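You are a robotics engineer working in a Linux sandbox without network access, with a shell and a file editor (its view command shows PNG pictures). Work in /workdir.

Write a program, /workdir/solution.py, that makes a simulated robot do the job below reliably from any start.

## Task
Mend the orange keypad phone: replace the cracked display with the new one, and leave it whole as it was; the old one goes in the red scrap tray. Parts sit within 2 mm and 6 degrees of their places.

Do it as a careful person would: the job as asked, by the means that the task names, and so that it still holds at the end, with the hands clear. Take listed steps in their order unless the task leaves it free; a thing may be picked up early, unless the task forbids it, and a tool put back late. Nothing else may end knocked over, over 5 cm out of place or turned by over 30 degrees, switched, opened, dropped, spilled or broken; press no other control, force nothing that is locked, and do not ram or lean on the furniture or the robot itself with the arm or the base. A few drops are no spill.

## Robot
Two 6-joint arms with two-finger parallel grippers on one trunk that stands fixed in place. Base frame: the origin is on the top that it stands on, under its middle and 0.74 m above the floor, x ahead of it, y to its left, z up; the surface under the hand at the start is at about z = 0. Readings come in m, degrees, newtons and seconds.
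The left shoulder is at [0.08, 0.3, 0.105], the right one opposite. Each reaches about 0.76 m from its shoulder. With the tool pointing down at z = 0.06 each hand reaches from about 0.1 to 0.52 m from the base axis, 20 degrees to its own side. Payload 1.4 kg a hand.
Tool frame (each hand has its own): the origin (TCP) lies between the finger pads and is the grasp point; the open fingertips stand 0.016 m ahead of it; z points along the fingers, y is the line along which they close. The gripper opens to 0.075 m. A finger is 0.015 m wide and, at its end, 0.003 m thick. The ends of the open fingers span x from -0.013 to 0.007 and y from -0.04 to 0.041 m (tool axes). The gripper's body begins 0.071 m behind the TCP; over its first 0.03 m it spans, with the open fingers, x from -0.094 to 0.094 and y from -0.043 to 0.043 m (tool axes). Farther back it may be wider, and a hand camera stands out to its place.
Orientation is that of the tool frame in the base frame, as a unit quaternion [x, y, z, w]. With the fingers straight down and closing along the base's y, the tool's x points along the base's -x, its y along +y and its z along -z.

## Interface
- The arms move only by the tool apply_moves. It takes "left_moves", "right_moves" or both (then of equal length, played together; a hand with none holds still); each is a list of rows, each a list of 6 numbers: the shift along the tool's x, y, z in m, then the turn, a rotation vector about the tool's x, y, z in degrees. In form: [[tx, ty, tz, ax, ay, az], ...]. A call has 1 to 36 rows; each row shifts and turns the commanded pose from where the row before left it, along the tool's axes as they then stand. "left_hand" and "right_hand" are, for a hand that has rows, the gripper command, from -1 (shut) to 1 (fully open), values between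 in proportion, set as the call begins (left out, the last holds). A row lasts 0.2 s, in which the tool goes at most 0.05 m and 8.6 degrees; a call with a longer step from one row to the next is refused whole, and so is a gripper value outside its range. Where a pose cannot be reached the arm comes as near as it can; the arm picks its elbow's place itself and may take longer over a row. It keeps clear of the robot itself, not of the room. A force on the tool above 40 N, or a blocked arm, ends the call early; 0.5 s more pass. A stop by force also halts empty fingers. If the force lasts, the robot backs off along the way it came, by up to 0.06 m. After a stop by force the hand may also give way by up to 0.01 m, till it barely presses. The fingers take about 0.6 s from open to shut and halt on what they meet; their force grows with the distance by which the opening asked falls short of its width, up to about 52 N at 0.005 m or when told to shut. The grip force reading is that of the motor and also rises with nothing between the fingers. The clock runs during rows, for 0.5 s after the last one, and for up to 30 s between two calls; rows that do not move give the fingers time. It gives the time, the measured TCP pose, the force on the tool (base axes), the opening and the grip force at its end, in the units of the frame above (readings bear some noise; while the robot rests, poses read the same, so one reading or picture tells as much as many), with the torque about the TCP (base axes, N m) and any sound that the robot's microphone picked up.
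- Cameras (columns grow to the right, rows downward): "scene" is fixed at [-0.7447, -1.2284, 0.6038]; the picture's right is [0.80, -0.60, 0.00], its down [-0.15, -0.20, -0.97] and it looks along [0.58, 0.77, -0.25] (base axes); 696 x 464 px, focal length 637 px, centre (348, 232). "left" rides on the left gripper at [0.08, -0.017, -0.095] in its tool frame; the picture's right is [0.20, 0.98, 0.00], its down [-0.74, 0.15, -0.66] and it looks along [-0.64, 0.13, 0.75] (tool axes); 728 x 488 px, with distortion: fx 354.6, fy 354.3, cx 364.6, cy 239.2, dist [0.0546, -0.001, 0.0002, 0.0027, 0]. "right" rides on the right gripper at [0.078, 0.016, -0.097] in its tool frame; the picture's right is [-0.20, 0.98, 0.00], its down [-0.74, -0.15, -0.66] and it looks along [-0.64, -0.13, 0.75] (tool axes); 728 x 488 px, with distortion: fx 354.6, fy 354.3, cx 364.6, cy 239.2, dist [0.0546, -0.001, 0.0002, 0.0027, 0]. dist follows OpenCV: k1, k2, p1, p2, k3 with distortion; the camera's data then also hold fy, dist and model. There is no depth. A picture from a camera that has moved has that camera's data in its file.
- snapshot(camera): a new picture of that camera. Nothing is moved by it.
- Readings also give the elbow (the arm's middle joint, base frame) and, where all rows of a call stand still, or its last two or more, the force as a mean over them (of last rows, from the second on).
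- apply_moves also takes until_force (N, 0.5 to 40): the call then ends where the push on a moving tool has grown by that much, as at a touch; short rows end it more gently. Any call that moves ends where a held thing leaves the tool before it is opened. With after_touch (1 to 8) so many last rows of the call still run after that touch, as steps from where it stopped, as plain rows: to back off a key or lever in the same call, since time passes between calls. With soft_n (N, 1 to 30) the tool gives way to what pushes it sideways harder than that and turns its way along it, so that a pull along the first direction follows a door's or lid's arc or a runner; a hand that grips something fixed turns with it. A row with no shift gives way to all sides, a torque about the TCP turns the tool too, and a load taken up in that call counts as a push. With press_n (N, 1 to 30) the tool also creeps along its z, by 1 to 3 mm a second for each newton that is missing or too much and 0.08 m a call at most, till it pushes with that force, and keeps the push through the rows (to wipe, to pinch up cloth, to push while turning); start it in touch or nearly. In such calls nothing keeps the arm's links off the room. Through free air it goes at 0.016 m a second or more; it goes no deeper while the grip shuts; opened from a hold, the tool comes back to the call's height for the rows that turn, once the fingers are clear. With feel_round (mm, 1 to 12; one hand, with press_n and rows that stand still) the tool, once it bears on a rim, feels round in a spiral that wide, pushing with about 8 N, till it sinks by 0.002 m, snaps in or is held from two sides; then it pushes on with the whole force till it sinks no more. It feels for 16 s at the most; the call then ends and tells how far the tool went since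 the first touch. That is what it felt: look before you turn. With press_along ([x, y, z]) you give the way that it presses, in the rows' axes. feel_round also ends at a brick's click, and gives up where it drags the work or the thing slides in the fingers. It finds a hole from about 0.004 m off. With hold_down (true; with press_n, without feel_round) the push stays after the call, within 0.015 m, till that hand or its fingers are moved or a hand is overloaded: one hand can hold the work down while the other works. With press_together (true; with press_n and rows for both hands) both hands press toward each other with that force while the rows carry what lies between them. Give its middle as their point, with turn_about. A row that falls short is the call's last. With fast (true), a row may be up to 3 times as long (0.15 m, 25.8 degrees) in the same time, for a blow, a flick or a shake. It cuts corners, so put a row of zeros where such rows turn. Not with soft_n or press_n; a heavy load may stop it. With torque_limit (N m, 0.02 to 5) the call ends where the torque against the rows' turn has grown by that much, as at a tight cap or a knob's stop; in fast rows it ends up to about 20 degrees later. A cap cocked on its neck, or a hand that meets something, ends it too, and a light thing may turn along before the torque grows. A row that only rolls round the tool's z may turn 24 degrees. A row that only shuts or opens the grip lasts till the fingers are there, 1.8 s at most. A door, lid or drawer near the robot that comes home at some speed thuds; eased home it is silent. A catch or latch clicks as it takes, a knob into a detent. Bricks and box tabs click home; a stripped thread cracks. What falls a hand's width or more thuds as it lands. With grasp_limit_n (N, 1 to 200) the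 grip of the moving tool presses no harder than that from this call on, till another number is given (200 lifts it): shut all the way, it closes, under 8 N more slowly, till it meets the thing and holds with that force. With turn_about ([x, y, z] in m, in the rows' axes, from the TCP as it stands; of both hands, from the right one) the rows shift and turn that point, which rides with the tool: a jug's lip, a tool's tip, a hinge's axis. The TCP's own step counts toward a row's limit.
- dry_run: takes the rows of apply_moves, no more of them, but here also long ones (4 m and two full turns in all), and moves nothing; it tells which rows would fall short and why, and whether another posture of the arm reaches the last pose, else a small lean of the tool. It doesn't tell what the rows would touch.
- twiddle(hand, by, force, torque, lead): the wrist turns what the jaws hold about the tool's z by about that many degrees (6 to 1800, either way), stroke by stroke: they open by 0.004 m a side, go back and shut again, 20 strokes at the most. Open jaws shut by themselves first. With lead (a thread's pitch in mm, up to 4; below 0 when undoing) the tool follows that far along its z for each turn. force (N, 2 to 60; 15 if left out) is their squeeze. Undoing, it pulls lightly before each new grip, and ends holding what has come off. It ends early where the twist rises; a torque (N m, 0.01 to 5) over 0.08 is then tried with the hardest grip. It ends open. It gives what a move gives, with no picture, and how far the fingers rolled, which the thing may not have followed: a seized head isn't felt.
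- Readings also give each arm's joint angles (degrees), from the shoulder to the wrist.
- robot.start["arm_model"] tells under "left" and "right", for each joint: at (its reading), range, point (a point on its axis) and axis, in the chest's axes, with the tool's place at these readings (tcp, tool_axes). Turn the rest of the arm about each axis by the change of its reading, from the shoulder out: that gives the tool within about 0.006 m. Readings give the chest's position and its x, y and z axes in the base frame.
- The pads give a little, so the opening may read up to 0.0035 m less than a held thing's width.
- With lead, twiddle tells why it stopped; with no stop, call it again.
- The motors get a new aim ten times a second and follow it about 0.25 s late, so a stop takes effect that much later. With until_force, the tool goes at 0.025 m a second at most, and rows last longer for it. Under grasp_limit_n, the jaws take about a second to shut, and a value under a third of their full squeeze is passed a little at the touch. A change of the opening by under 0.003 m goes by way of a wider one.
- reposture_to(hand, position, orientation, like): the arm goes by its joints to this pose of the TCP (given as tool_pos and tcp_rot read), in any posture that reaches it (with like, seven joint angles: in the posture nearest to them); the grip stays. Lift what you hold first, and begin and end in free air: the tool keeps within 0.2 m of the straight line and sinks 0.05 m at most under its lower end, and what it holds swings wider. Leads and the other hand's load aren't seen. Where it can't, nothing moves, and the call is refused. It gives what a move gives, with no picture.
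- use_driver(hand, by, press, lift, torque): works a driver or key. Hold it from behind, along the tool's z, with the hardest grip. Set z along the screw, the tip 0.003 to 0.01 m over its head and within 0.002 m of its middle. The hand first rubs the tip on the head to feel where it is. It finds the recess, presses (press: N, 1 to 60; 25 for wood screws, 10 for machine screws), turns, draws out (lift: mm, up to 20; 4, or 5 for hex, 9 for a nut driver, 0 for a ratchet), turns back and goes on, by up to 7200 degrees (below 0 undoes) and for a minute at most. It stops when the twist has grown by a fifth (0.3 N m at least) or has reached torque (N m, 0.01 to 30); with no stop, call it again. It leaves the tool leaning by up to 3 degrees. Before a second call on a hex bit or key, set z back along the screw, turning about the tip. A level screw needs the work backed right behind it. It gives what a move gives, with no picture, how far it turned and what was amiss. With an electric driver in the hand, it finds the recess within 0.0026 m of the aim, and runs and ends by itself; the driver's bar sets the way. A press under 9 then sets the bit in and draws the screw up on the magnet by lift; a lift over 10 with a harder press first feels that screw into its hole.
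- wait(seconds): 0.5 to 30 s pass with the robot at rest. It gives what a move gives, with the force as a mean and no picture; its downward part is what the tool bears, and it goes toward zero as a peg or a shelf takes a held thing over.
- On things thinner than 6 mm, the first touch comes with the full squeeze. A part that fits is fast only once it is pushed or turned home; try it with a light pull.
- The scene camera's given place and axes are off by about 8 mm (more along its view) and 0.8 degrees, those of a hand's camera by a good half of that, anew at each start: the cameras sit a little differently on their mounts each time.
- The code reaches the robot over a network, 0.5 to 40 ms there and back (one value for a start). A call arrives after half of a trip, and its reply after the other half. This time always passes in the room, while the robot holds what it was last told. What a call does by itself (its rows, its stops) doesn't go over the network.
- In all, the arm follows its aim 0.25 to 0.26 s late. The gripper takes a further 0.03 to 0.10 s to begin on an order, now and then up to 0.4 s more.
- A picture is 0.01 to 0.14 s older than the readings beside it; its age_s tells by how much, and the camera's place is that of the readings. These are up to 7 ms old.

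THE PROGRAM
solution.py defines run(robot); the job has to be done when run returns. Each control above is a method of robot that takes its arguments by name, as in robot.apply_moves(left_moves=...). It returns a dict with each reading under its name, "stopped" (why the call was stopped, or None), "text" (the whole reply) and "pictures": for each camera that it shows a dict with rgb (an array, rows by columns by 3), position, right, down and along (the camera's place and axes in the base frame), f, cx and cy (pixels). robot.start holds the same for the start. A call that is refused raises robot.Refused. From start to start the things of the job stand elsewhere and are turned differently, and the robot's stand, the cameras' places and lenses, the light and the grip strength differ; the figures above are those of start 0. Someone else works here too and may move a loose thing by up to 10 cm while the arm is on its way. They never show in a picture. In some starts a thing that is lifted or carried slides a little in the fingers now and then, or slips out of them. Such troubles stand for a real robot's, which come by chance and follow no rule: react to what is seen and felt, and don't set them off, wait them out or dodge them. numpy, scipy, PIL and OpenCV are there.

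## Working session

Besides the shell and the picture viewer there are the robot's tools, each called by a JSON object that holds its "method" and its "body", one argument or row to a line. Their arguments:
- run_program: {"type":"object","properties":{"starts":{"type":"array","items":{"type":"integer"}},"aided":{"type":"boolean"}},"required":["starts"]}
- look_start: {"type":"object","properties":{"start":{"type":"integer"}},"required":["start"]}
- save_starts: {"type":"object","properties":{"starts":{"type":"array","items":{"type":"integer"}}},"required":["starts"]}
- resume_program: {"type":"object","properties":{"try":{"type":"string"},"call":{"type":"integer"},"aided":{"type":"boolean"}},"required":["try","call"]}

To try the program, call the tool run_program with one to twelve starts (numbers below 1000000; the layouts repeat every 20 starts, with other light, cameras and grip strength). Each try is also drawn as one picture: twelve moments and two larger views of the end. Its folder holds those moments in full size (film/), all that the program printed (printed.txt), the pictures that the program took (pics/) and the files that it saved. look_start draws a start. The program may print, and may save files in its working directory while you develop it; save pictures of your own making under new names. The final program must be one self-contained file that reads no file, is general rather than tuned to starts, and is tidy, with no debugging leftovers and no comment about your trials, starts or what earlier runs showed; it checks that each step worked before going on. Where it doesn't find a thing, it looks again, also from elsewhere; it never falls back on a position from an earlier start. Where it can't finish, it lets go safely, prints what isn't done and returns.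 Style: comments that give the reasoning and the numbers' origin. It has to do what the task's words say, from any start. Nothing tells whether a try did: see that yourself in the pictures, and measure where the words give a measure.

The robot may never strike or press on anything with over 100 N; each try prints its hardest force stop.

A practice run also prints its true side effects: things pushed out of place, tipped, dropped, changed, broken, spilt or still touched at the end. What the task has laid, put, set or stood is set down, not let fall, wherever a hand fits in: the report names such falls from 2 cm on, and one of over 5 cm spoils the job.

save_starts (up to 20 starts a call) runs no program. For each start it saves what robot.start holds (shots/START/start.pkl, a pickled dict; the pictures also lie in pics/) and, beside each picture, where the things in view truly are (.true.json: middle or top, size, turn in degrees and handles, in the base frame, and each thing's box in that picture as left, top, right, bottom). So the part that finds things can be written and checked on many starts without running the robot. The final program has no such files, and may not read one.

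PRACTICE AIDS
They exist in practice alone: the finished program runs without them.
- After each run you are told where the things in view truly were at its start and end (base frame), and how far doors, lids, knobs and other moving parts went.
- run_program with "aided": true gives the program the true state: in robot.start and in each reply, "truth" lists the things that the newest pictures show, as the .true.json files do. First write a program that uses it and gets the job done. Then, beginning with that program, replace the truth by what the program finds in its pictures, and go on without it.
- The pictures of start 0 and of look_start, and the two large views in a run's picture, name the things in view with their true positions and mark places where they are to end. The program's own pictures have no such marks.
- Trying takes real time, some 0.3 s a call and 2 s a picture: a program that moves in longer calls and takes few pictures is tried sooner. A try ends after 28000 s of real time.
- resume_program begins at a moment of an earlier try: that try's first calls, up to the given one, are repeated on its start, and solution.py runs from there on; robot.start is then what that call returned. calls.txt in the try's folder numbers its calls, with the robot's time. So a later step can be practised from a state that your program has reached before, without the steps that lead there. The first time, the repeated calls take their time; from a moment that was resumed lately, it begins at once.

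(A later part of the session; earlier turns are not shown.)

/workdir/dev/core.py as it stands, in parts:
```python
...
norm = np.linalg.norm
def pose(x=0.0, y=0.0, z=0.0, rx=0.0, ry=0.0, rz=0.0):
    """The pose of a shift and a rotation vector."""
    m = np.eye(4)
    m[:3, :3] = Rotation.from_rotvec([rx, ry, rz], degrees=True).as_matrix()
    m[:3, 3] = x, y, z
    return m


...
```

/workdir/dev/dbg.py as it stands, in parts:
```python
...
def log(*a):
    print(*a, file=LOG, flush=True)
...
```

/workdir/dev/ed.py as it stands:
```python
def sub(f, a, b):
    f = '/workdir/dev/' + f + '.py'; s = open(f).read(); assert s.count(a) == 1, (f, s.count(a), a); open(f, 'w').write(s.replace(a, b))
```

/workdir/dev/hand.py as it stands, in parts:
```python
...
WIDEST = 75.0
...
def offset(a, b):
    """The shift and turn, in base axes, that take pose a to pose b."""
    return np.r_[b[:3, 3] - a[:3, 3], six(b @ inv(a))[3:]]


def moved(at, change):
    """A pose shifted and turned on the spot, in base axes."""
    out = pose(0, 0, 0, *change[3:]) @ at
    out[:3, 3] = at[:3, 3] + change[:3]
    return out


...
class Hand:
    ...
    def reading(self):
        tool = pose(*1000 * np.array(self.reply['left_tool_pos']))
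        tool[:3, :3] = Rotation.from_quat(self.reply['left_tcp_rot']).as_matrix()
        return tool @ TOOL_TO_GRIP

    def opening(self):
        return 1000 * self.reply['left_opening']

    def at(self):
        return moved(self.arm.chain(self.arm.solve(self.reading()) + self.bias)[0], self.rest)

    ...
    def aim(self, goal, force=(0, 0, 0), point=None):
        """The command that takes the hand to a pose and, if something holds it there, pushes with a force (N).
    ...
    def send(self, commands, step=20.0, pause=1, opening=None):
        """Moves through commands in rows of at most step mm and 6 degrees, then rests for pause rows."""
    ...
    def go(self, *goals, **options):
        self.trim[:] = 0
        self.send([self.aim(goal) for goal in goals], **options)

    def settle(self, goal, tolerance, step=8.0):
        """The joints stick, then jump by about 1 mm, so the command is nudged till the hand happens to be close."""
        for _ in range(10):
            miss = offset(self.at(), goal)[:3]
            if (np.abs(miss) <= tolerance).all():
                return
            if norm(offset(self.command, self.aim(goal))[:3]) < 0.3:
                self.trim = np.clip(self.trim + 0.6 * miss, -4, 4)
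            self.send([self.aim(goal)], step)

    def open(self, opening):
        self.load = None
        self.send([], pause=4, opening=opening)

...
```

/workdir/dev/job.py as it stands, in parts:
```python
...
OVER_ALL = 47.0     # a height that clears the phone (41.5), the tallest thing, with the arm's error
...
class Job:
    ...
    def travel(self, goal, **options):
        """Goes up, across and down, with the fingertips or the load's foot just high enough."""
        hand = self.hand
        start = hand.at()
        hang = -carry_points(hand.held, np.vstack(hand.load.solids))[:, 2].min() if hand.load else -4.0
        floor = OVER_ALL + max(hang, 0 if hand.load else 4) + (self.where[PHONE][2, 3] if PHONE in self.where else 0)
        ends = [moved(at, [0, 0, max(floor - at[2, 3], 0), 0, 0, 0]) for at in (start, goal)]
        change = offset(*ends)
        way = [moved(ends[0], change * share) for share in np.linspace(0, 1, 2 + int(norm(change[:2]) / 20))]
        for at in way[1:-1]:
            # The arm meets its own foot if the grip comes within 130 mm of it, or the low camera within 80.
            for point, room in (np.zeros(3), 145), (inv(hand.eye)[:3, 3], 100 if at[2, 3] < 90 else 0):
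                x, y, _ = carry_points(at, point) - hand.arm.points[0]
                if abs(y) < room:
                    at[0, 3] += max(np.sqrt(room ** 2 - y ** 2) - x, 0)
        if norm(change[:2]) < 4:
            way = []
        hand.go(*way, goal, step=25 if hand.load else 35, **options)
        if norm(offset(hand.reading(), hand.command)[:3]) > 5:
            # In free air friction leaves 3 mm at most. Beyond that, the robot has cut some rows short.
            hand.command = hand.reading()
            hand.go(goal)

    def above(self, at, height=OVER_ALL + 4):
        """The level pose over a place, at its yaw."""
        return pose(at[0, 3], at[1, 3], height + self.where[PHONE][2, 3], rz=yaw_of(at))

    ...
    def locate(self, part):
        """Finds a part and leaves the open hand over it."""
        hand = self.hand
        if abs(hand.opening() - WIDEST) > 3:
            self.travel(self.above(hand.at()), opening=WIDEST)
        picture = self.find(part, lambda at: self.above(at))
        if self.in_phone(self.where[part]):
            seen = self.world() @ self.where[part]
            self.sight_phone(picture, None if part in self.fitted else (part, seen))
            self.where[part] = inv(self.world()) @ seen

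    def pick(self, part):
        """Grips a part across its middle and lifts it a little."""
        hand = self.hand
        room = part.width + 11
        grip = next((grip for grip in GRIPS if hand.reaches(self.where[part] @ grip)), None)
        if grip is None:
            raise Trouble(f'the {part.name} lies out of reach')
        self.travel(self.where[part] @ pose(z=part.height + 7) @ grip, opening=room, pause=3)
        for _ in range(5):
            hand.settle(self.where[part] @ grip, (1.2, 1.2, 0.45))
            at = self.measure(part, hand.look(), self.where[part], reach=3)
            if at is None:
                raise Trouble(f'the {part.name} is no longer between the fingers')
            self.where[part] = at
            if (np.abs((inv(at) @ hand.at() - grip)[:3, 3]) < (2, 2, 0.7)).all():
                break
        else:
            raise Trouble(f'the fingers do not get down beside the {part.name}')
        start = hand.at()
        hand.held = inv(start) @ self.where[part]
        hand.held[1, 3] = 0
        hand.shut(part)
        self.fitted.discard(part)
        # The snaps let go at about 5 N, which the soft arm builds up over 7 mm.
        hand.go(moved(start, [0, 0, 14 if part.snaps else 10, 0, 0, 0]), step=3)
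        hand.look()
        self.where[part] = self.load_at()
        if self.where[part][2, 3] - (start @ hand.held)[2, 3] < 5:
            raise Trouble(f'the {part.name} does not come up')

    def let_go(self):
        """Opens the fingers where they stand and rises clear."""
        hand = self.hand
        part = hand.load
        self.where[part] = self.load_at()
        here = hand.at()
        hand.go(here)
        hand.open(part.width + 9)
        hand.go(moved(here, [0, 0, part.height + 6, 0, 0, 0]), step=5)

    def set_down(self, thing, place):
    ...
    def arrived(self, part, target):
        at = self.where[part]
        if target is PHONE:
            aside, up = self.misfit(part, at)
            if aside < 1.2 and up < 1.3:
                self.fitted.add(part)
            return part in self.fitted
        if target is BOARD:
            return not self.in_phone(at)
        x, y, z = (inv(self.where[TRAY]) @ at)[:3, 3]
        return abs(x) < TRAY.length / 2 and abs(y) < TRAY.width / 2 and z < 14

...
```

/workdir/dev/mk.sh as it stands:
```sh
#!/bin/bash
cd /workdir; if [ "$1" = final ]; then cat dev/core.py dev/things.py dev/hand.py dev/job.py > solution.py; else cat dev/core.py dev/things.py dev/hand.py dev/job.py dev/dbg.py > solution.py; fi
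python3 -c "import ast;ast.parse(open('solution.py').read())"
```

{"method": "run_program", "body": {
  "starts": [0,5,18,3]
}}

```text
start 0: the program ran to its end; ended at 258 s after 236 calls; force stops 0; side effects: none; picture: runs/026_start0/film.png
truly, at the start (base frame, m): new display middle [0.157, 0.071, 0.016], turned -86.0 degrees; white key mat middle [0.184, 0.188, 0.038], turned -90.0 degrees; green keypad phone body middle [0.208, 0.188, 0.031], turned -90.0 degrees; orange front cover middle [0.208, 0.188, 0.036], turned -90.0 degrees; scrap tray top [0.278, 0.038, 0.004], turned -90.0 degrees; silver shield cover middle [0.279, -0.221, 0.013], turned -90.0 degrees; stripped grey chassis middle [0.223, -0.352, 0.027], turned -90.0 degrees; phone rebuild leaflet middle [0.477, -0.352, 0.133], turned -90.0 degrees; white parts board middle [0.223, -0.187, 0.007], turned -90.0 degrees; keypad phone leaflet middle [0.511, 0.15, 0.133], turned -85.0 degrees; teal logic board middle [0.263, -0.141, 0.016], turned -90.0 degrees; beige parts board middle [0.208, 0.348, 0.007], turned -90.0 degrees; grey parts board middle [0.223, -0.517, 0.009], turned -90.0 degrees; slim black battery middle [0.147, -0.517, 0.017], turned 0.0 degrees; red scrap tray middle [0.278, 0.038, 0.01], turned -90.0 degrees; black spares board middle [0.157, 0.071, 0.007], turned -86.0 degrees
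truly, at the end (base frame, m): new display middle [0.232, 0.188, 0.036], turned -90.0 degrees; white key mat middle [0.184, 0.188, 0.038], turned -90.0 degrees; green keypad phone body middle [0.208, 0.188, 0.031], turned -90.0 degrees; steel display retainer middle [0.229, 0.188, 0.037], turned -90.0 degrees; orange front cover middle [0.208, 0.188, 0.036], turned -90.0 degrees; cracked display middle [0.279, 0.037, 0.006], turned -90.0 degrees; scrap tray top [0.278, 0.038, 0.004], turned -90.0 degrees; silver shield cover middle [0.279, -0.221, 0.013], turned -90.0 degrees; stripped grey chassis middle [0.223, -0.352, 0.027], turned -90.0 degrees; black spares board middle [0.157, 0.071, 0.007], turned -86.0 degrees; phone rebuild leaflet middle [0.477, -0.352, 0.133], turned -90.0 degrees; white parts board middle [0.223, -0.187, 0.007], turned -90.0 degrees; teal logic board middle [0.263, -0.141, 0.016], turned -90.0 degrees; beige parts board middle [0.208, 0.348, 0.007], turned -90.0 degrees; red scrap tray middle [0.278, 0.038, 0.01], turned -90.0 degrees; grey parts board middle [0.223, -0.517, 0.009], turned -90.0 degrees
Done

start 5: the program ran to its end; ended at 282 s after 251 calls; force stops 0; side effects: none; picture: runs/026_start5/film.png
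truly, at the start (base frame, m): new display middle [0.128, 0.148, 0.016], turned -103.0 degrees; white key mat middle [0.184, 0.238, 0.038], turned -90.0 degrees; orange front cover middle [0.208, 0.238, 0.036], turned -90.0 degrees; cracked display middle [0.232, 0.238, 0.036], turned -90.0 degrees; scrap tray top [0.278, 0.088, 0.004], turned -90.0 degrees; stripped grey chassis middle [0.223, -0.302, 0.027], turned -90.0 degrees; keypad phone leaflet middle [0.451, 0.35, 0.133], turned -89.0 degrees; phone rebuild leaflet middle [0.477, -0.302, 0.133], turned -90.0 degrees; silver shield cover middle [0.279, -0.171, 0.013], turned -90.0 degrees; round gold buzzer motor middle [0.209, -0.177, 0.016], turned -90.0 degrees; beige parts board middle [0.208, 0.398, 0.007], turned -90.0 degrees; white parts board middle [0.223, -0.137, 0.007], turned -90.0 degrees; square camera module middle [0.209, -0.129, 0.018], turned -90.0 degrees; black ringer speaker middle [0.163, -0.159, 0.016], turned -90.0 degrees; grey parts board middle [0.223, -0.467, 0.009], turned -90.0 degrees; teal logic board middle [0.263, -0.091, 0.016], turned -90.0 degrees
truly, at the end (base frame, m): new display middle [0.232, 0.238, 0.036], turned -90.0 degrees; white key mat middle [0.184, 0.238, 0.038], turned -90.0 degrees; steel display retainer middle [0.229, 0.238, 0.037], turned -90.0 degrees; orange front cover middle [0.208, 0.238, 0.036], turned -90.0 degrees; cracked display middle [0.279, 0.089, 0.006], turned -90.0 degrees; scrap tray top [0.278, 0.088, 0.004], turned -90.0 degrees; stripped grey chassis middle [0.223, -0.302, 0.027], turned -90.0 degrees; black spares board middle [0.128, 0.148, 0.007], turned -103.0 degrees; phone rebuild leaflet middle [0.477, -0.302, 0.133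], turned -90.0 degrees; silver shield cover middle [0.279, -0.171, 0.013], turned -90.0 degrees; round gold buzzer motor middle [0.209, -0.177, 0.016], turned -90.0 degrees; beige parts board middle [0.208, 0.398, 0.007], turned -90.0 degrees; red scrap tray middle [0.278, 0.088, 0.01], turned -90.0 degrees; white parts board middle [0.223, -0.137, 0.007], turned -90.0 degrees; square camera module middle [0.209, -0.129, 0.018], turned -90.0 degrees; black ringer speaker middle [0.163, -0.159, 0.016], turned -90.0 degrees
Done

start 18: the program ran to its end; ended at 325 s after 284 calls; force stops 0; side effects: none; picture: runs/026_start18/film.png
truly, at the start (base frame, m): new display middle [0.188, 0.247, 0.016], turned -98.0 degrees; white key mat middle [0.284, 0.338, 0.038], turned -90.0 degrees; green keypad phone body middle [0.308, 0.338, 0.031], turned -90.0 degrees; steel display retainer middle [0.329, 0.338, 0.037], turned -90.0 degrees; orange front cover middle [0.308, 0.338, 0.036], turned -90.0 degrees; cracked display middle [0.332, 0.338, 0.036], turned -90.0 degrees; scrap tray top [0.363, 0.241, 0.004], turned -179.0 degrees; red scrap tray middle [0.363, 0.241, 0.01], turned -179.0 degrees; keypad phone leaflet middle [0.552, 0.306, 0.133], turned -94.0 degrees; stripped grey chassis middle [0.323, -0.202, 0.027], turned -90.0 degrees; grey parts board middle [0.323, -0.367, 0.009], turned -90.0 degrees; slim black battery middle [0.247, -0.367, 0.017], turned 0.0 degrees; phone rebuild leaflet middle [0.577, -0.202, 0.133], turned -90.0 degrees; black spares board middle [0.188, 0.247, 0.007], turned -98.0 degrees; beige parts board middle [0.308, 0.498, 0.007], turned -90.0 degrees; silver shield cover middle [0.379, -0.071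, 0.013], turned -90.0 degrees
truly, at the end (base frame, m): new display middle [0.332, 0.338, 0.036], turned -91.0 degrees; white key mat middle [0.284, 0.338, 0.038], turned -90.0 degrees; green keypad phone body middle [0.308, 0.338, 0.031], turned -90.0 degrees; steel display retainer middle [0.329, 0.338, 0.037], turned -91.0 degrees; orange front cover middle [0.308, 0.338, 0.036], turned -90.0 degrees; cracked display middle [0.366, 0.24, 0.006], turned -90.0 degrees; scrap tray top [0.363, 0.241, 0.004], turned -179.0 degrees; stripped grey chassis middle [0.323, -0.202, 0.027], turned -90.0 degrees; grey parts board middle [0.323, -0.367, 0.009], turned -90.0 degrees; red scrap tray middle [0.363, 0.241, 0.01], turned -179.0 degrees; black spares board middle [0.188, 0.247, 0.007], turned -98.0 degrees; beige parts board middle [0.308, 0.495, 0.007], turned -91.0 degrees; slim black battery middle [0.247, -0.367, 0.017], turned 0.0 degrees; phone rebuild leaflet middle [0.577, -0.202, 0.133], turned -90.0 degrees; silver shield cover middle [0.379, -0.071, 0.013], turned -90.0 degrees; round gold buzzer motor middle [0.309, -0.077, 0.016], turned -90.0 degrees
the key mat does not come up; trying again
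Done

start 3: the program ran to its end; ended at 300 s after 248 calls; force stops 0; side effects: none; picture: runs/026_start3/film.png
truly, at the start (base frame, m): new display middle [0.149, 0.2, 0.016], turned -99.0 degrees; white key mat middle [0.234, 0.288, 0.038], turned -90.0 degrees; green keypad phone body middle [0.258, 0.288, 0.031], turned -90.0 degrees; orange front cover middle [0.258, 0.288, 0.036], turned -90.0 degrees; cracked display middle [0.282, 0.288, 0.036], turned -90.0 degrees; scrap tray top [0.328, 0.138, 0.004], turned -90.0 degrees; keypad phone leaflet middle [0.529, 0.296, 0.133], turned -83.0 degrees; phone rebuild leaflet middle [0.527, -0.252, 0.133], turned -90.0 degrees; stripped grey chassis middle [0.273, -0.252, 0.027], turned -90.0 degrees; red scrap tray middle [0.328, 0.138, 0.01], turned -90.0 degrees; grey parts board middle [0.273, -0.417, 0.009], turned -90.0 degrees; beige parts board middle [0.258, 0.448, 0.007], turned -90.0 degrees; slim black battery middle [0.197, -0.417, 0.017], turned 0.0 degrees; white parts board middle [0.273, -0.087, 0.007], turned -90.0 degrees; square camera module middle [0.259, -0.079, 0.018], turned -90.0 degrees; teal logic board middle [0.313, -0.041, 0.016], turned -90.0 degrees
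truly, at the end (base frame, m): new display middle [0.282, 0.288, 0.036], turned -90.0 degrees; white key mat middle [0.234, 0.288, 0.038], turned -90.0 degrees; green keypad phone body middle [0.258, 0.288, 0.031], turned -90.0 degrees; steel display retainer middle [0.279, 0.288, 0.037], turned -90.0 degrees; orange front cover middle [0.258, 0.288, 0.036], turned -90.0 degrees; cracked display middle [0.331, 0.137, 0.006], turned -90.0 degrees; scrap tray top [0.328, 0.138, 0.004], turned -90.0 degrees; phone rebuild leaflet middle [0.527, -0.252, 0.133], turned -90.0 degrees; stripped grey chassis middle [0.273, -0.252, 0.027], turned -90.0 degrees; black spares board middle [0.149, 0.2, 0.007], turned -99.0 degrees; beige parts board middle [0.258, 0.448, 0.007], turned -90.0 degrees; red scrap tray middle [0.328, 0.138, 0.01], turned -90.0 degrees; grey parts board middle [0.273, -0.417, 0.009], turned -90.0 degrees; slim black battery middle [0.197, -0.417, 0.017], turned 0.0 degrees; white parts board middle [0.273, -0.087, 0.007], turned -90.0 degrees; square camera module middle [0.259, -0.079, 0.018], turned -90.0 degrees
Done
```

```bash
cd /workdir; mkdir -p dev/v1; cp dev/{core,things,hand,job,dbg}.py dev/v1/; for s in 0 5 18 3; do echo == $s; grep -E "^(TROUBLE|END|bias)|REPLY|heard|misfit.* -?[0-9]\.[0-9]* -?[0-9]\.[0-9]* \[" runs/026_start$s/log.txt | sed 's/pop//g' | cut -c1-150 | grep -v "^  heard $"; done
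```

```text
== 0
bias [ 0.1 -0.1  0.3 -0.8  1.  -0. ] phone [210.2 188.    1.    0.    0.   -0.2] eye [-70.  -19.4 112.8  93.7 115.1  42.9]
  misfit new display 0.16 0.55 [ 0.   0.1  0.4 -0.2  0.2  0.1]  IN
  misfit new display 0.32 0.07 [-0.3 -0.3 -0.1  0.2 -0.2  0. ]  FREE
  heard snap
  misfit retainer 0.34 -0.51 [ 0.2  0.  -0.6 -0.1  0.  -0.3] snap IN
  misfit retainer 0.37 -0.47 [ 0.2  0.1 -0.6 -0.4  0.  -0.4] snap FREE
  misfit key mat 0.26 0.26 [ 0.2  0.2  0.2  0.  -0.2 -0.1]  IN
  misfit key mat 0.27 0.04 [ 0.2  0.1  0.  -0.   0.  -0.2]  FREE
  heard snap
  misfit front cover 0.40 0.86 [-0.2 -0.2  0.4  0.4 -0.3 -0.2] snap IN
  misfit front cover 0.43 0.36 [-0.1 -0.1 -0.   0.6 -0.2 -0.3] snap FREE
END t=258 real=404
== 5
bias [ 0.1 -1.3 -0.  -2.7  1.3 -0. ] phone [218.8 242.3   2.4   0.    0.    3. ] eye [-79.2  -9.7 109.8  93.2 115.6  42.5]
  misfit new display 0.22 0.48 [ 0.1  0.2  0.4  0.1 -0.1  0.2]  IN
  misfit new display 0.20 0.32 [ 0.2  0.2  0.2 -0.1  0.1 -0. ]  FREE
  heard snap
  misfit retainer 0.66 -0.25 [ 0.6  0.2 -0.7  0.4 -0.8  0.3] snap IN
  misfit retainer 0.43 -0.45 [ 0.4  0.1 -0.7  0.3 -0.3  0.2] snap FREE
  misfit key mat 0.78 0.02 [ 0.8  0.1 -0.1  0.2 -0.2  0.1]  IN
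  misfit key mat 0.54 -0.09 [ 0.5  0.2 -0.1 -0.   0.   0. ]  FREE
  heard snap
  misfit front cover 0.40 0.35 [-0.2 -0.3  0.2  0.3  0.   0.1] snap IN
  misfit front cover 0.33 0.38 [-0.1 -0.2 -0.2  0.6 -0.3  0.1] snap FREE
END t=282 real=448
== 18
bias [-0.1  0.   0.1 -0.6 -0.8 -0. ] phone [310.2 338.1   0.6   0.    0.    2.3] eye [-80.3 -17.2 110.3  93.4 115.1  42.9]
  misfit new display 0.39 0.51 [0.2 0.3 0.4 0.1 0.2 0.2]  IN
  misfit new display 0.29 0.27 [0.2 0.3 0.2 0.3 0.  0.1]  FREE
  heard snap
  misfit retainer 0.50 -0.05 [ 0.3  0.1 -0.4  0.3 -0.5 -0.6] snap IN
  misfit retainer 0.51 -0.12 [ 0.2  0.1 -0.3  0.3 -0.3 -0.8] snap FREE
TROUBLE the key mat does not come up | t 237.7 stopped None heard None hand [ 32.3 107.4  18.5   0.    0.3  -3.4]
  misfit key mat 0.98 0.81 [ 1.   0.3  0.2  0.7  1.  -0.1]  IN
  misfit key mat 0.30 0.15 [ 0.3  0.   0.1 -0.   0.1  0.1]  FREE
  heard snap
  misfit front cover 0.21 0.39 [-0.  -0.2  0.1  0.4 -0.2 -0. ] snap IN
  misfit front cover 0.22 0.30 [-0.  -0.1 -0.1  0.4 -0.2  0.1] snap FREE
END t=325 real=489
== 3
bias [ 0.1 -0.4  0.1 -1.4  0.8  0. ] phone [263.2 288.1   1.3   0.    0.   -2. ] eye [-80.6 -17.7 117.9  93.4 115.   43.1]
  misfit new display 0.21 0.49 [ 0.1  0.2  0.4 -0.1  0.1  0. ]  IN
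  misfit new display 0.28 0.13 [ 0.2  0.3  0.1 -0.  -0.2  0.1]  FREE
  heard snap
  misfit retainer 0.09 0.15 [ 0.   0.   0.1 -0.1 -0.1  0.2] snap IN
  misfit retainer 0.10 0.30 [-0.1 -0.1  0.2 -0.1  0.2 -0. ] snap FREE
  misfit key mat 0.77 1.86 [0.7 0.1 0.8 1.  1.9 0.1]  IN
  misfit key mat 0.16 0.66 [ 0.   0.1  0.6 -0.  -0.   0.2]  IN
  misfit key mat 0.28 0.96 [-0.1 -0.3  0.8  0.1  0.2  0. ]  FREE
  heard snap
  misfit front cover 0.55 0.95 [-0.5 -0.   0.4 -0.3  0.4 -0.2] snap IN
  misfit front cover 0.56 1.23 [-0.5  0.   0.6 -0.3  0.5 -0.1] snap FREE
END t=300 real=460
```

View /workdir/runs/026_start18/film.png

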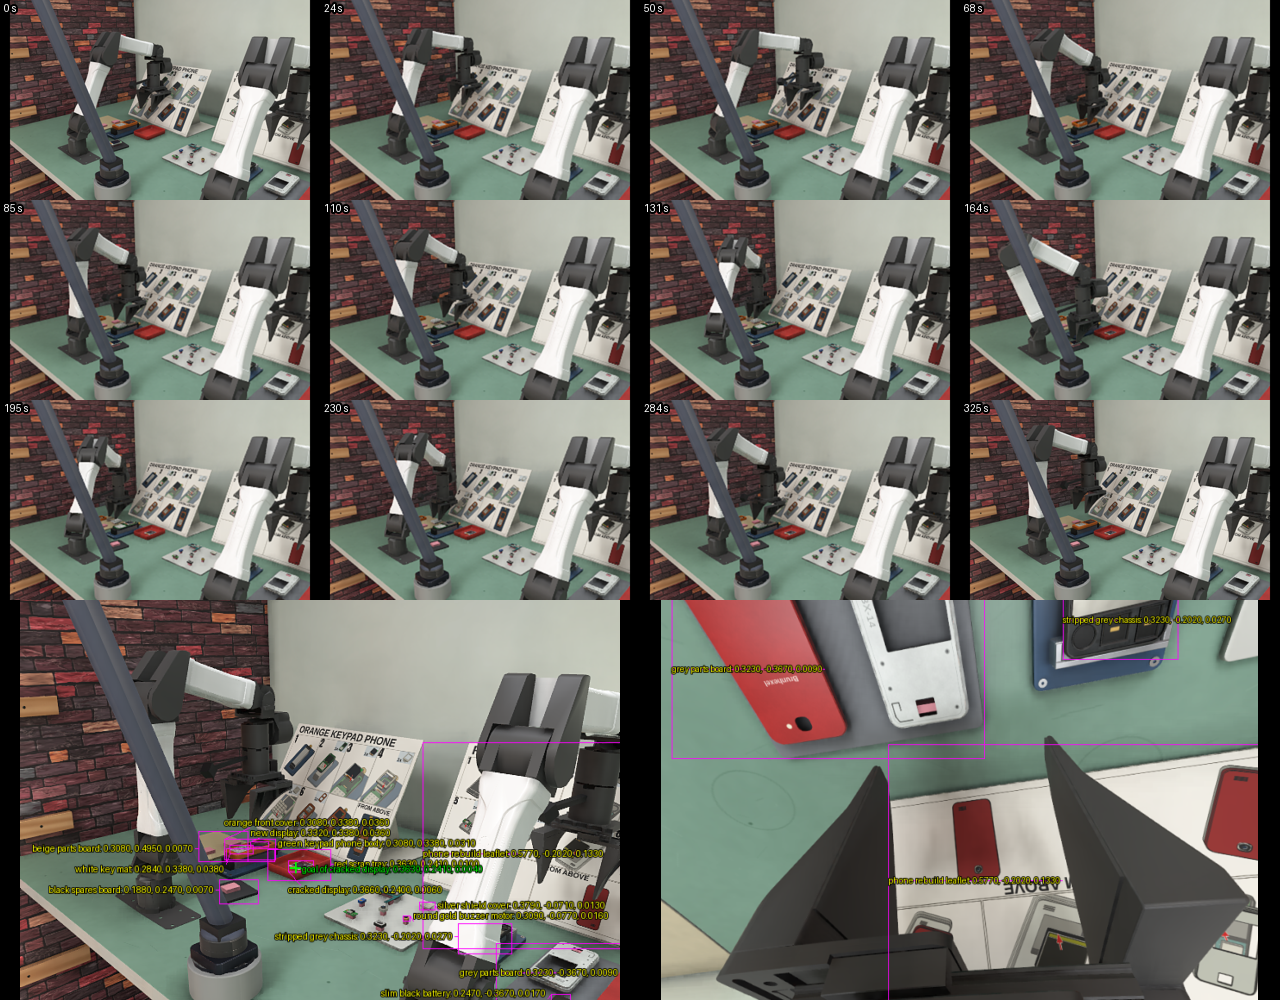

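```bash
cd /workdir; grep -v "None hand None" runs/026_start18/log.txt | sed -n '/bring.*key mat orange/,/^insert/p' | cut -c1-165; echo; grep -v "None hand None" runs/026_start3/log.txt | grep -E "key mat|front cover|phone 0|phone 1"| cut -c1-165 | grep -v "^bring\|^pick"
```

```text
bring t=226 real=353 c193 key mat orange phone
  p43 measure key mat 1.00/0.64 guess [ 34.2 115.5  14.6   1.3] [ 33.5 109.3  14.4   0.5   0.1  -3.4] hand [ 0.5  4.9 32.6 -0.5 -0.   4.5]
  misfit key mat 110.59 -20.38 [ 57.6 109.3 -20.6   0.5   0.1  -3.4] snap FREE
pick t=228 real=357 c196 key mat
  p44 measure key mat 0.99/0.63 guess [ 33.5 109.3  14.4  -3.4] [ 33.3 109.4  14.1   0.2  -0.8  -3.5] hand [ 0.5 -0.2  1.2  0.1  0.7  0.3]
  shut 34.8
  p45 held 0.98/0.49 [-0.6 -0.  -1.  -0.1 -0.6 -0.3]
TROUBLE the key mat does not come up | t 237.7 stopped None heard None hand [ 32.3 107.4  18.5   0.    0.3  -3.4]
recover t=238 real=368 c206
set_down t=238 real=368 c206 parts board
  p46 held 0.98/0.49 [-0.5 -0.  -1.2 -0.1 -0.8 -0.2]
  p46 measure parts board 0.99/0.45 guess [ -0.5 161.7   1.2  -0. ] [ -0.2 159.1   1.5   0.5   0.5  -1. ] hand [ 14.4 -14.2  46.5  -0.3  -0.1   1.3]
let_go t=245 real=380 c213
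bring t=250 real=384 c217 key mat orange phone
  p47 measure key mat 1.00/0.68 guess [ 35.7 113.2  14.3  -1. ] [ 34.5 113.5  14.1   0.4   0.1  -1.1] hand [ 1.3  1.3 34.7 -0.4  0.3 -0.2]
  misfit key mat 113.89 -20.67 [ 58.6 113.5 -20.8   0.4   0.1  -1.1] snap FREE
pick t=252 real=387 c221 key mat
  p48 measure key mat 0.99/0.63 guess [ 34.5 113.5  14.1  -1.1] [ 34.6 113.5  14.4   0.2  -0.8  -1.2] hand [-0.6 -0.5  0.4  0.2  1.2 -0.1]
  shut 34.8
  p49 held 0.92/0.45 [ 0.6  0.  -0.  -0.3 -1.3  0.1]
insert t=266 real=404 c236 key mat

  p1 measure orange phone 0.71/0.68 guess [ 256.  285.    0. -180.] [254.  284.5   0.8   2.8   0.9 178.2] hand [  55.2  -10.7  114.4   -2.9   -0.5 -178.3]
  p1 measure orange phone 0.91/0.87 guess [254.9 284.6  -0.   -4. ] [254.1 284.5   0.3  -0.6   1.6  -1.7] hand [-54.9  10.6 115.1   0.4  -1.7   1.7]
  p2 measure orange phone 0.92/0.82 guess [254.1 284.5   0.3  -1.7] [254.  285.2   1.1  -0.7   1.8  -1.9] hand [-18.6  -2.5  88.4   0.5  -1.6   0.2]
  p10 measure front cover 0.90/0.90 guess [ 0.   0.  30.7  0. ] [-0.5  1.3 30.7 -0.1 -0.   0.2] hand [-1.8 -0.5 21.1  0.   0.3 -0.1]
  p10 phone 0.94/0.70 rest [ 0.2 -0.5 -0.   0.1  0.1 -0.1]
  p11 measure front cover 0.89/0.89 guess [-0.1 -0.  30.9 -0. ] [-0.2 -0.5 30.8 -0.2  0.2 -0.1] hand [-0.2  0.5  1.4  0.1  0.1 -0. ]
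  p14 measure front cover 0.93/0.93 guess [-21.5 218.2   8.5   0. ] [-21.5 219.3   7.4   1.1   0.5  -0.4] hand [ 1.2  1.1 43.  -1.1 -0.4  0.3]
  p15 measure key mat 0.98/0.67 guess [-22.1   1.7  34.2  -0.7] [-24.5  -1.   35.1   0.4   0.2  -0.1] hand [ 3.1  3.6 15.8 -0.8 -0.2 -0.7]
  p15 phone 0.88/0.67 rest [ 0.2  0.3  0.1 -0.2  0.1  0. ]
  p16 measure key mat 0.98/0.62 guess [-24.3  -0.1  35.4  -0. ] [-24.1  -0.1  35.3  -0.   -0.2  -0.1] hand [-0.2 -0.4  0.9  0.   0.5 -0. ]
  p19 measure key mat 0.99/0.63 guess [ 35.5 117.8  14.8   0.1] [ 35.1 118.3  14.9   0.4   0.2   0.1] hand [ 0.1  0.2 37.  -0.4 -0.1  0.1]
  p20 phone 0.96/0.67 rest [ 0.2 -0.1 -0.   0.1  0.3 -0. ]
  p25 phone 0.98/0.66 rest [ 0.3 -0.   0.   0.1  0.2  0.1]
  p34 phone 1.00/0.51 rest [-0.2 -0.7  0.2  0.1  0.  -0.1]
  p35 phone 0.95/0.52 rest [-0.2 -0.3  0.1  0.   0.2 -0.1]
  p36 phone 0.97/0.70 rest [ 0.2 -0.3 -0.2  0.   0.  -0.1]
  p40 phone 1.00/0.44 rest [-0.1  0.3  0.2  0.1  0.1  0.1]
  p41 phone 0.94/0.45 rest [-0.2 -0.5  0.3  0.1  0.2 -0.2]
  p42 phone 0.96/0.54 rest [ 0.1 -0.3 -0.1  0.1  0.1 -0.1]
  p43 measure key mat 0.96/0.65 guess [ 37.6 117.5  14.7  -0.6] [ 35.6 113.7  15.    1.    0.5  -1. ] hand [ 2.   5.  37.9 -1.3 -0.7  0.5]
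  misfit key mat 114.08 -19.48 [ 59.7 113.7 -20.    1.    0.5  -1. ] snap FREE
  p44 measure key mat 0.90/0.58 guess [ 35.6 113.7  15.   -1. ] [ 36.2 112.6  14.7   0.9  -0.3  -1. ] hand [-0.5  0.5  1.  -0.4  0.9  0. ]
insert t=234 real=363 c199 key mat
  p46 phone 0.84/0.41 rest [ 0.2  0.3  0.  -0.  -0.1  0.1]
  p47 phone 0.79/0.35 rest [ 0.2  0.1  0.2 -0.  -0.1 -0. ]
  misfit key mat 0.77 1.86 [0.7 0.1 0.8 1.  1.9 0.1]  IN
  p48 phone 0.83/0.40 rest [ 0.8 -0.3 -0.2  0.1 -0.1 -0.1]
  p49 phone 0.79/0.34 rest [0.1 0.4 0.4 0.  0.  0.1]
  misfit key mat 0.16 0.66 [ 0.   0.1  0.6 -0.  -0.   0.2]  IN
  p50 measure key mat 1.00/0.63 guess [-24.    0.1  35.6   0.2] [-24.    0.4  35.8   0.3   0.2   0.1] hand [-0.4 -0.1 14.5 -0.7 -0.1  0.4]
  p50 phone 0.85/0.59 rest [-0.1 -0.2  0.3 -0.1  0.1  0. ]
  misfit key mat 0.28 0.96 [-0.1 -0.3  0.8  0.1  0.2  0. ]  FREE
  p51 measure front cover 0.93/0.93 guess [-15.6 219.9   6.6  -1.9] [-17.6 220.    7.7   1.3   0.4  -0.1] hand [-1.7  2.5 43.  -1.5 -0.6 -1.5]
  misfit front cover 220.13 -22.06 [-17.6 220.  -23.    1.3   0.4  -0.1]  FREE
  p52 measure front cover 0.82/0.82 guess [-17.6 220.    7.7  -0.1] [-16.6 219.    7.5   1.    0.2  -0.2] hand [-1.1  1.6  1.1  0.  -0.1  0. ]
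insert t=278 real=425 c232 front cover
  p54 phone 0.99/0.23 rest [-0.6  0.4  0.4 -0.2  0.2  0.1]
  p55 phone 1.00/0.17 rest [-0.7  0.4  0.5 -0.1 -0.   0.1]
  misfit front cover 0.55 0.95 [-0.5 -0.   0.4 -0.3  0.4 -0.2] snap IN
  p56 measure front cover 0.94/0.94 guess [-0.4  0.7 31.1 -0.1] [-0.8  0.6 31.5 -0.2  0.5  0. ] hand [ 0.7 -0.2 19.3 -0.1 -0.3  0.2]
  p56 phone 0.99/0.24 rest [-0.4 -0.2  0.3 -0.1 -0.1 -0.1]
  misfit front cover 0.56 1.23 [-0.5  0.   0.6 -0.3  0.5 -0.1] snap FREE
```

```bash
cd /workdir; awk '$1>=196 && $1<=212' runs/026_start18/moves.txt | cut -c1-120; echo; grep -E "^(pick|set_down|let_go|bring|insert)" runs/026_start18/log.txt | tr '\n' ';'
```

```text
198 230.2 6 0.2533333333333334 [0.3404, 0.4456, 0.0433] [-0.1, 0.5, 0.3] 0.0465 0.0 
199 231.3 3 None [0.3408, 0.4452, 0.0291] [0.0, -0.1, 0.4] 0.0465 0.2 
200 232.2 2 None [0.3408, 0.4462, 0.0299] [-1.9, 0.0, 0.4] 0.0465 0.1 
201 233.2 2 None [0.341, 0.4468, 0.0311] [-0.2, -0.4, -0.2] 0.0465 0.0 
202 234.1 2 None [0.3413, 0.4477, 0.0321] [-1.0, -0.8, -1.3] 0.0465 0.0 
204 236.4 6 -1.0 [0.3415, 0.4479, 0.0321] [1.0, 1.1, 0.3] 0.0348 55.5 
205 237.7 4 None [0.3399, 0.4459, 0.0353] [0.0, 0.6, -1.3] 0.0348 55.2 
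208 239.5 6 None [0.3219, 0.4784, 0.0609] [-0.4, 0.1, 0.1] 0.0348 55.8 
209 240.4 2 None [0.3221, 0.4828, 0.0646] [-1.0, -1.5, -0.2] 0.0348 54.2 
211 242.3 5 None [0.3426, 0.4541, 0.0398] [2.4, 1.1, 0.0] 0.0348 54.8 
212 243.3 2 None [0.3432, 0.4517, 0.0397] [0.6, 0.5, -0.5] 0.0348 55.0 

bring t=54 real=95 c32 front cover parts board;pick t=59 real=101 c35 front cover;set_down t=68 real=116 c43 parts board;let_go t=76 real=130 c49;bring t=81 real=137 c56 key mat parts board;pick t=85 real=143 c59 key mat;set_down t=95 real=157 c69 parts board;let_go t=102 real=169 c75;bring t=108 real=178 c82 retainer parts board;pick t=110 real=182 c85 retainer;set_down t=119 real=197 c94 parts board;let_go t=127 real=211 c100;bring t=133 real=219 c107 cracked display scrap tray;pick t=136 real=223 c110 cracked display;set_down t=145 real=235 c120 scrap tray;let_go t=153 real=246 c127;bring t=158 real=254 c134 new display orange phone;pick t=162 real=258 c137 new display;insert t=172 real=272 c147 new display;let_go t=185 real=294 c154;bring t=190 real=301 c161 retainer orange phone;pick t=194 real=306 c164 retainer;insert t=203 real=319 c174 retainer;let_go t=220 real=347 c186;bring t=226 real=353 c193 key mat orange phone;pick t=228 real=357 c196 key mat;set_down t=238 real=368 c206 parts board;let_go t=245 real=380 c213;bring t=250 real=384 c217 key mat orange phone;pick t=252 real=387 c221 key mat;insert t=266 real=404 c236 key mat;let_go t=278 real=424 c243;bring t=284 real=431 c250 front cover orange phone;pick t=288 real=436 c253 front cover;insert t=300 real=454 c266 front cover;let_go t=317 real=481 c276;
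```

```bash
cd /workdir
python3 - <<'EOF'
exec(open('/workdir/dev/ed.py').read())
sub('hand', """        self.trim[:] = 0
        self.send([self.aim(goal) for goal in goals], **options)
""", """        self.send([self.aim(goal) for goal in goals], **options)
""")
sub('hand', "self.trim + 0.6 * miss, -4, 4)", "self.trim + 0.6 * miss, -7, 7)")
sub('job', """        hand.go(*way, goal, step=25 if hand.load else 35, **options)
        if norm(offset(hand.reading(), hand.command)[:3]) > 5:
            # In free air friction leaves 3 mm at most. Beyond that, the robot has cut some rows short.
""", """        hand.trim[:] = 0
        hand.go(*way, goal, step=25 if hand.load else 35, **options)
        if norm(offset(hand.reading(), hand.command)[:3]) > 8:
            # In free air, weight and friction leave less than that, so the robot has cut some rows short.
""")
sub('job', """        if abs(hand.opening() - WIDEST) > 3:
            self.travel(self.above(hand.at()), opening=WIDEST)
""", """        if abs(hand.opening() - WIDEST) > 3:
            hand.open(WIDEST)
""")
sub('job', """        self.travel(self.where[part] @ pose(z=part.height + 7) @ grip, opening=room, pause=3)
""", """        hand.open(room)
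        self.travel(self.where[part] @ pose(z=part.height + 7) @ grip)
""")
sub('job', "14 if part.snaps else 10, 0, 0, 0]), step=3)", "16, 0, 0, 0]), step=3)")
sub('job', """        hand.go(moved(here, [0, 0, part.height + 6, 0, 0, 0]), step=5)
""", """        hand.go(*[moved(here, [0, 0, up, 0, 0, 0]) for up in (3, 7, 12, max(OVER_ALL + 4 - here[2, 3], 16))])
""")
sub('job', "            if aside < 1.2 and up < 1.3:", "            if aside < 1.2 and up < (1.8 if part.snaps else 1.5):")
sub('hand', "self.send([], pause=4, opening=opening)", "self.send([], pause=3, opening=opening)")
EOF
cat > dev/sum.sh <<'EOF'
#!/bin/bash
for d in /workdir/runs/$1_*; do echo "== $(basename $d) $(grep END $d/log.txt) n=$(ls $d/p*.pkl | wc -l)"; grep -E "^TROUBLE|REPLY" $d/log.txt | cut -c1-${2:-140}; grep "heard" $d/log.txt | grep -v "TROUBLE\|heard pop$\|heard snap$" | cut -c1-100; grep -E "misfit.* -?[0-9]\.[0-9]* -?[0-9]\.[0-9]* \[" $d/log.txt | awk '{for(i=1;i<=NF;i++) if($i ~ /^[0-9-]/){printf "%s %s/%s%s ", substr($(i-1),1,3), $i, $(i+1), ($NF=="IN"?"":"f"); break}} END{print ""}'; done
EOF
chmod +x dev/sum.sh; dev/mk.sh
```

```text
(no output)
```

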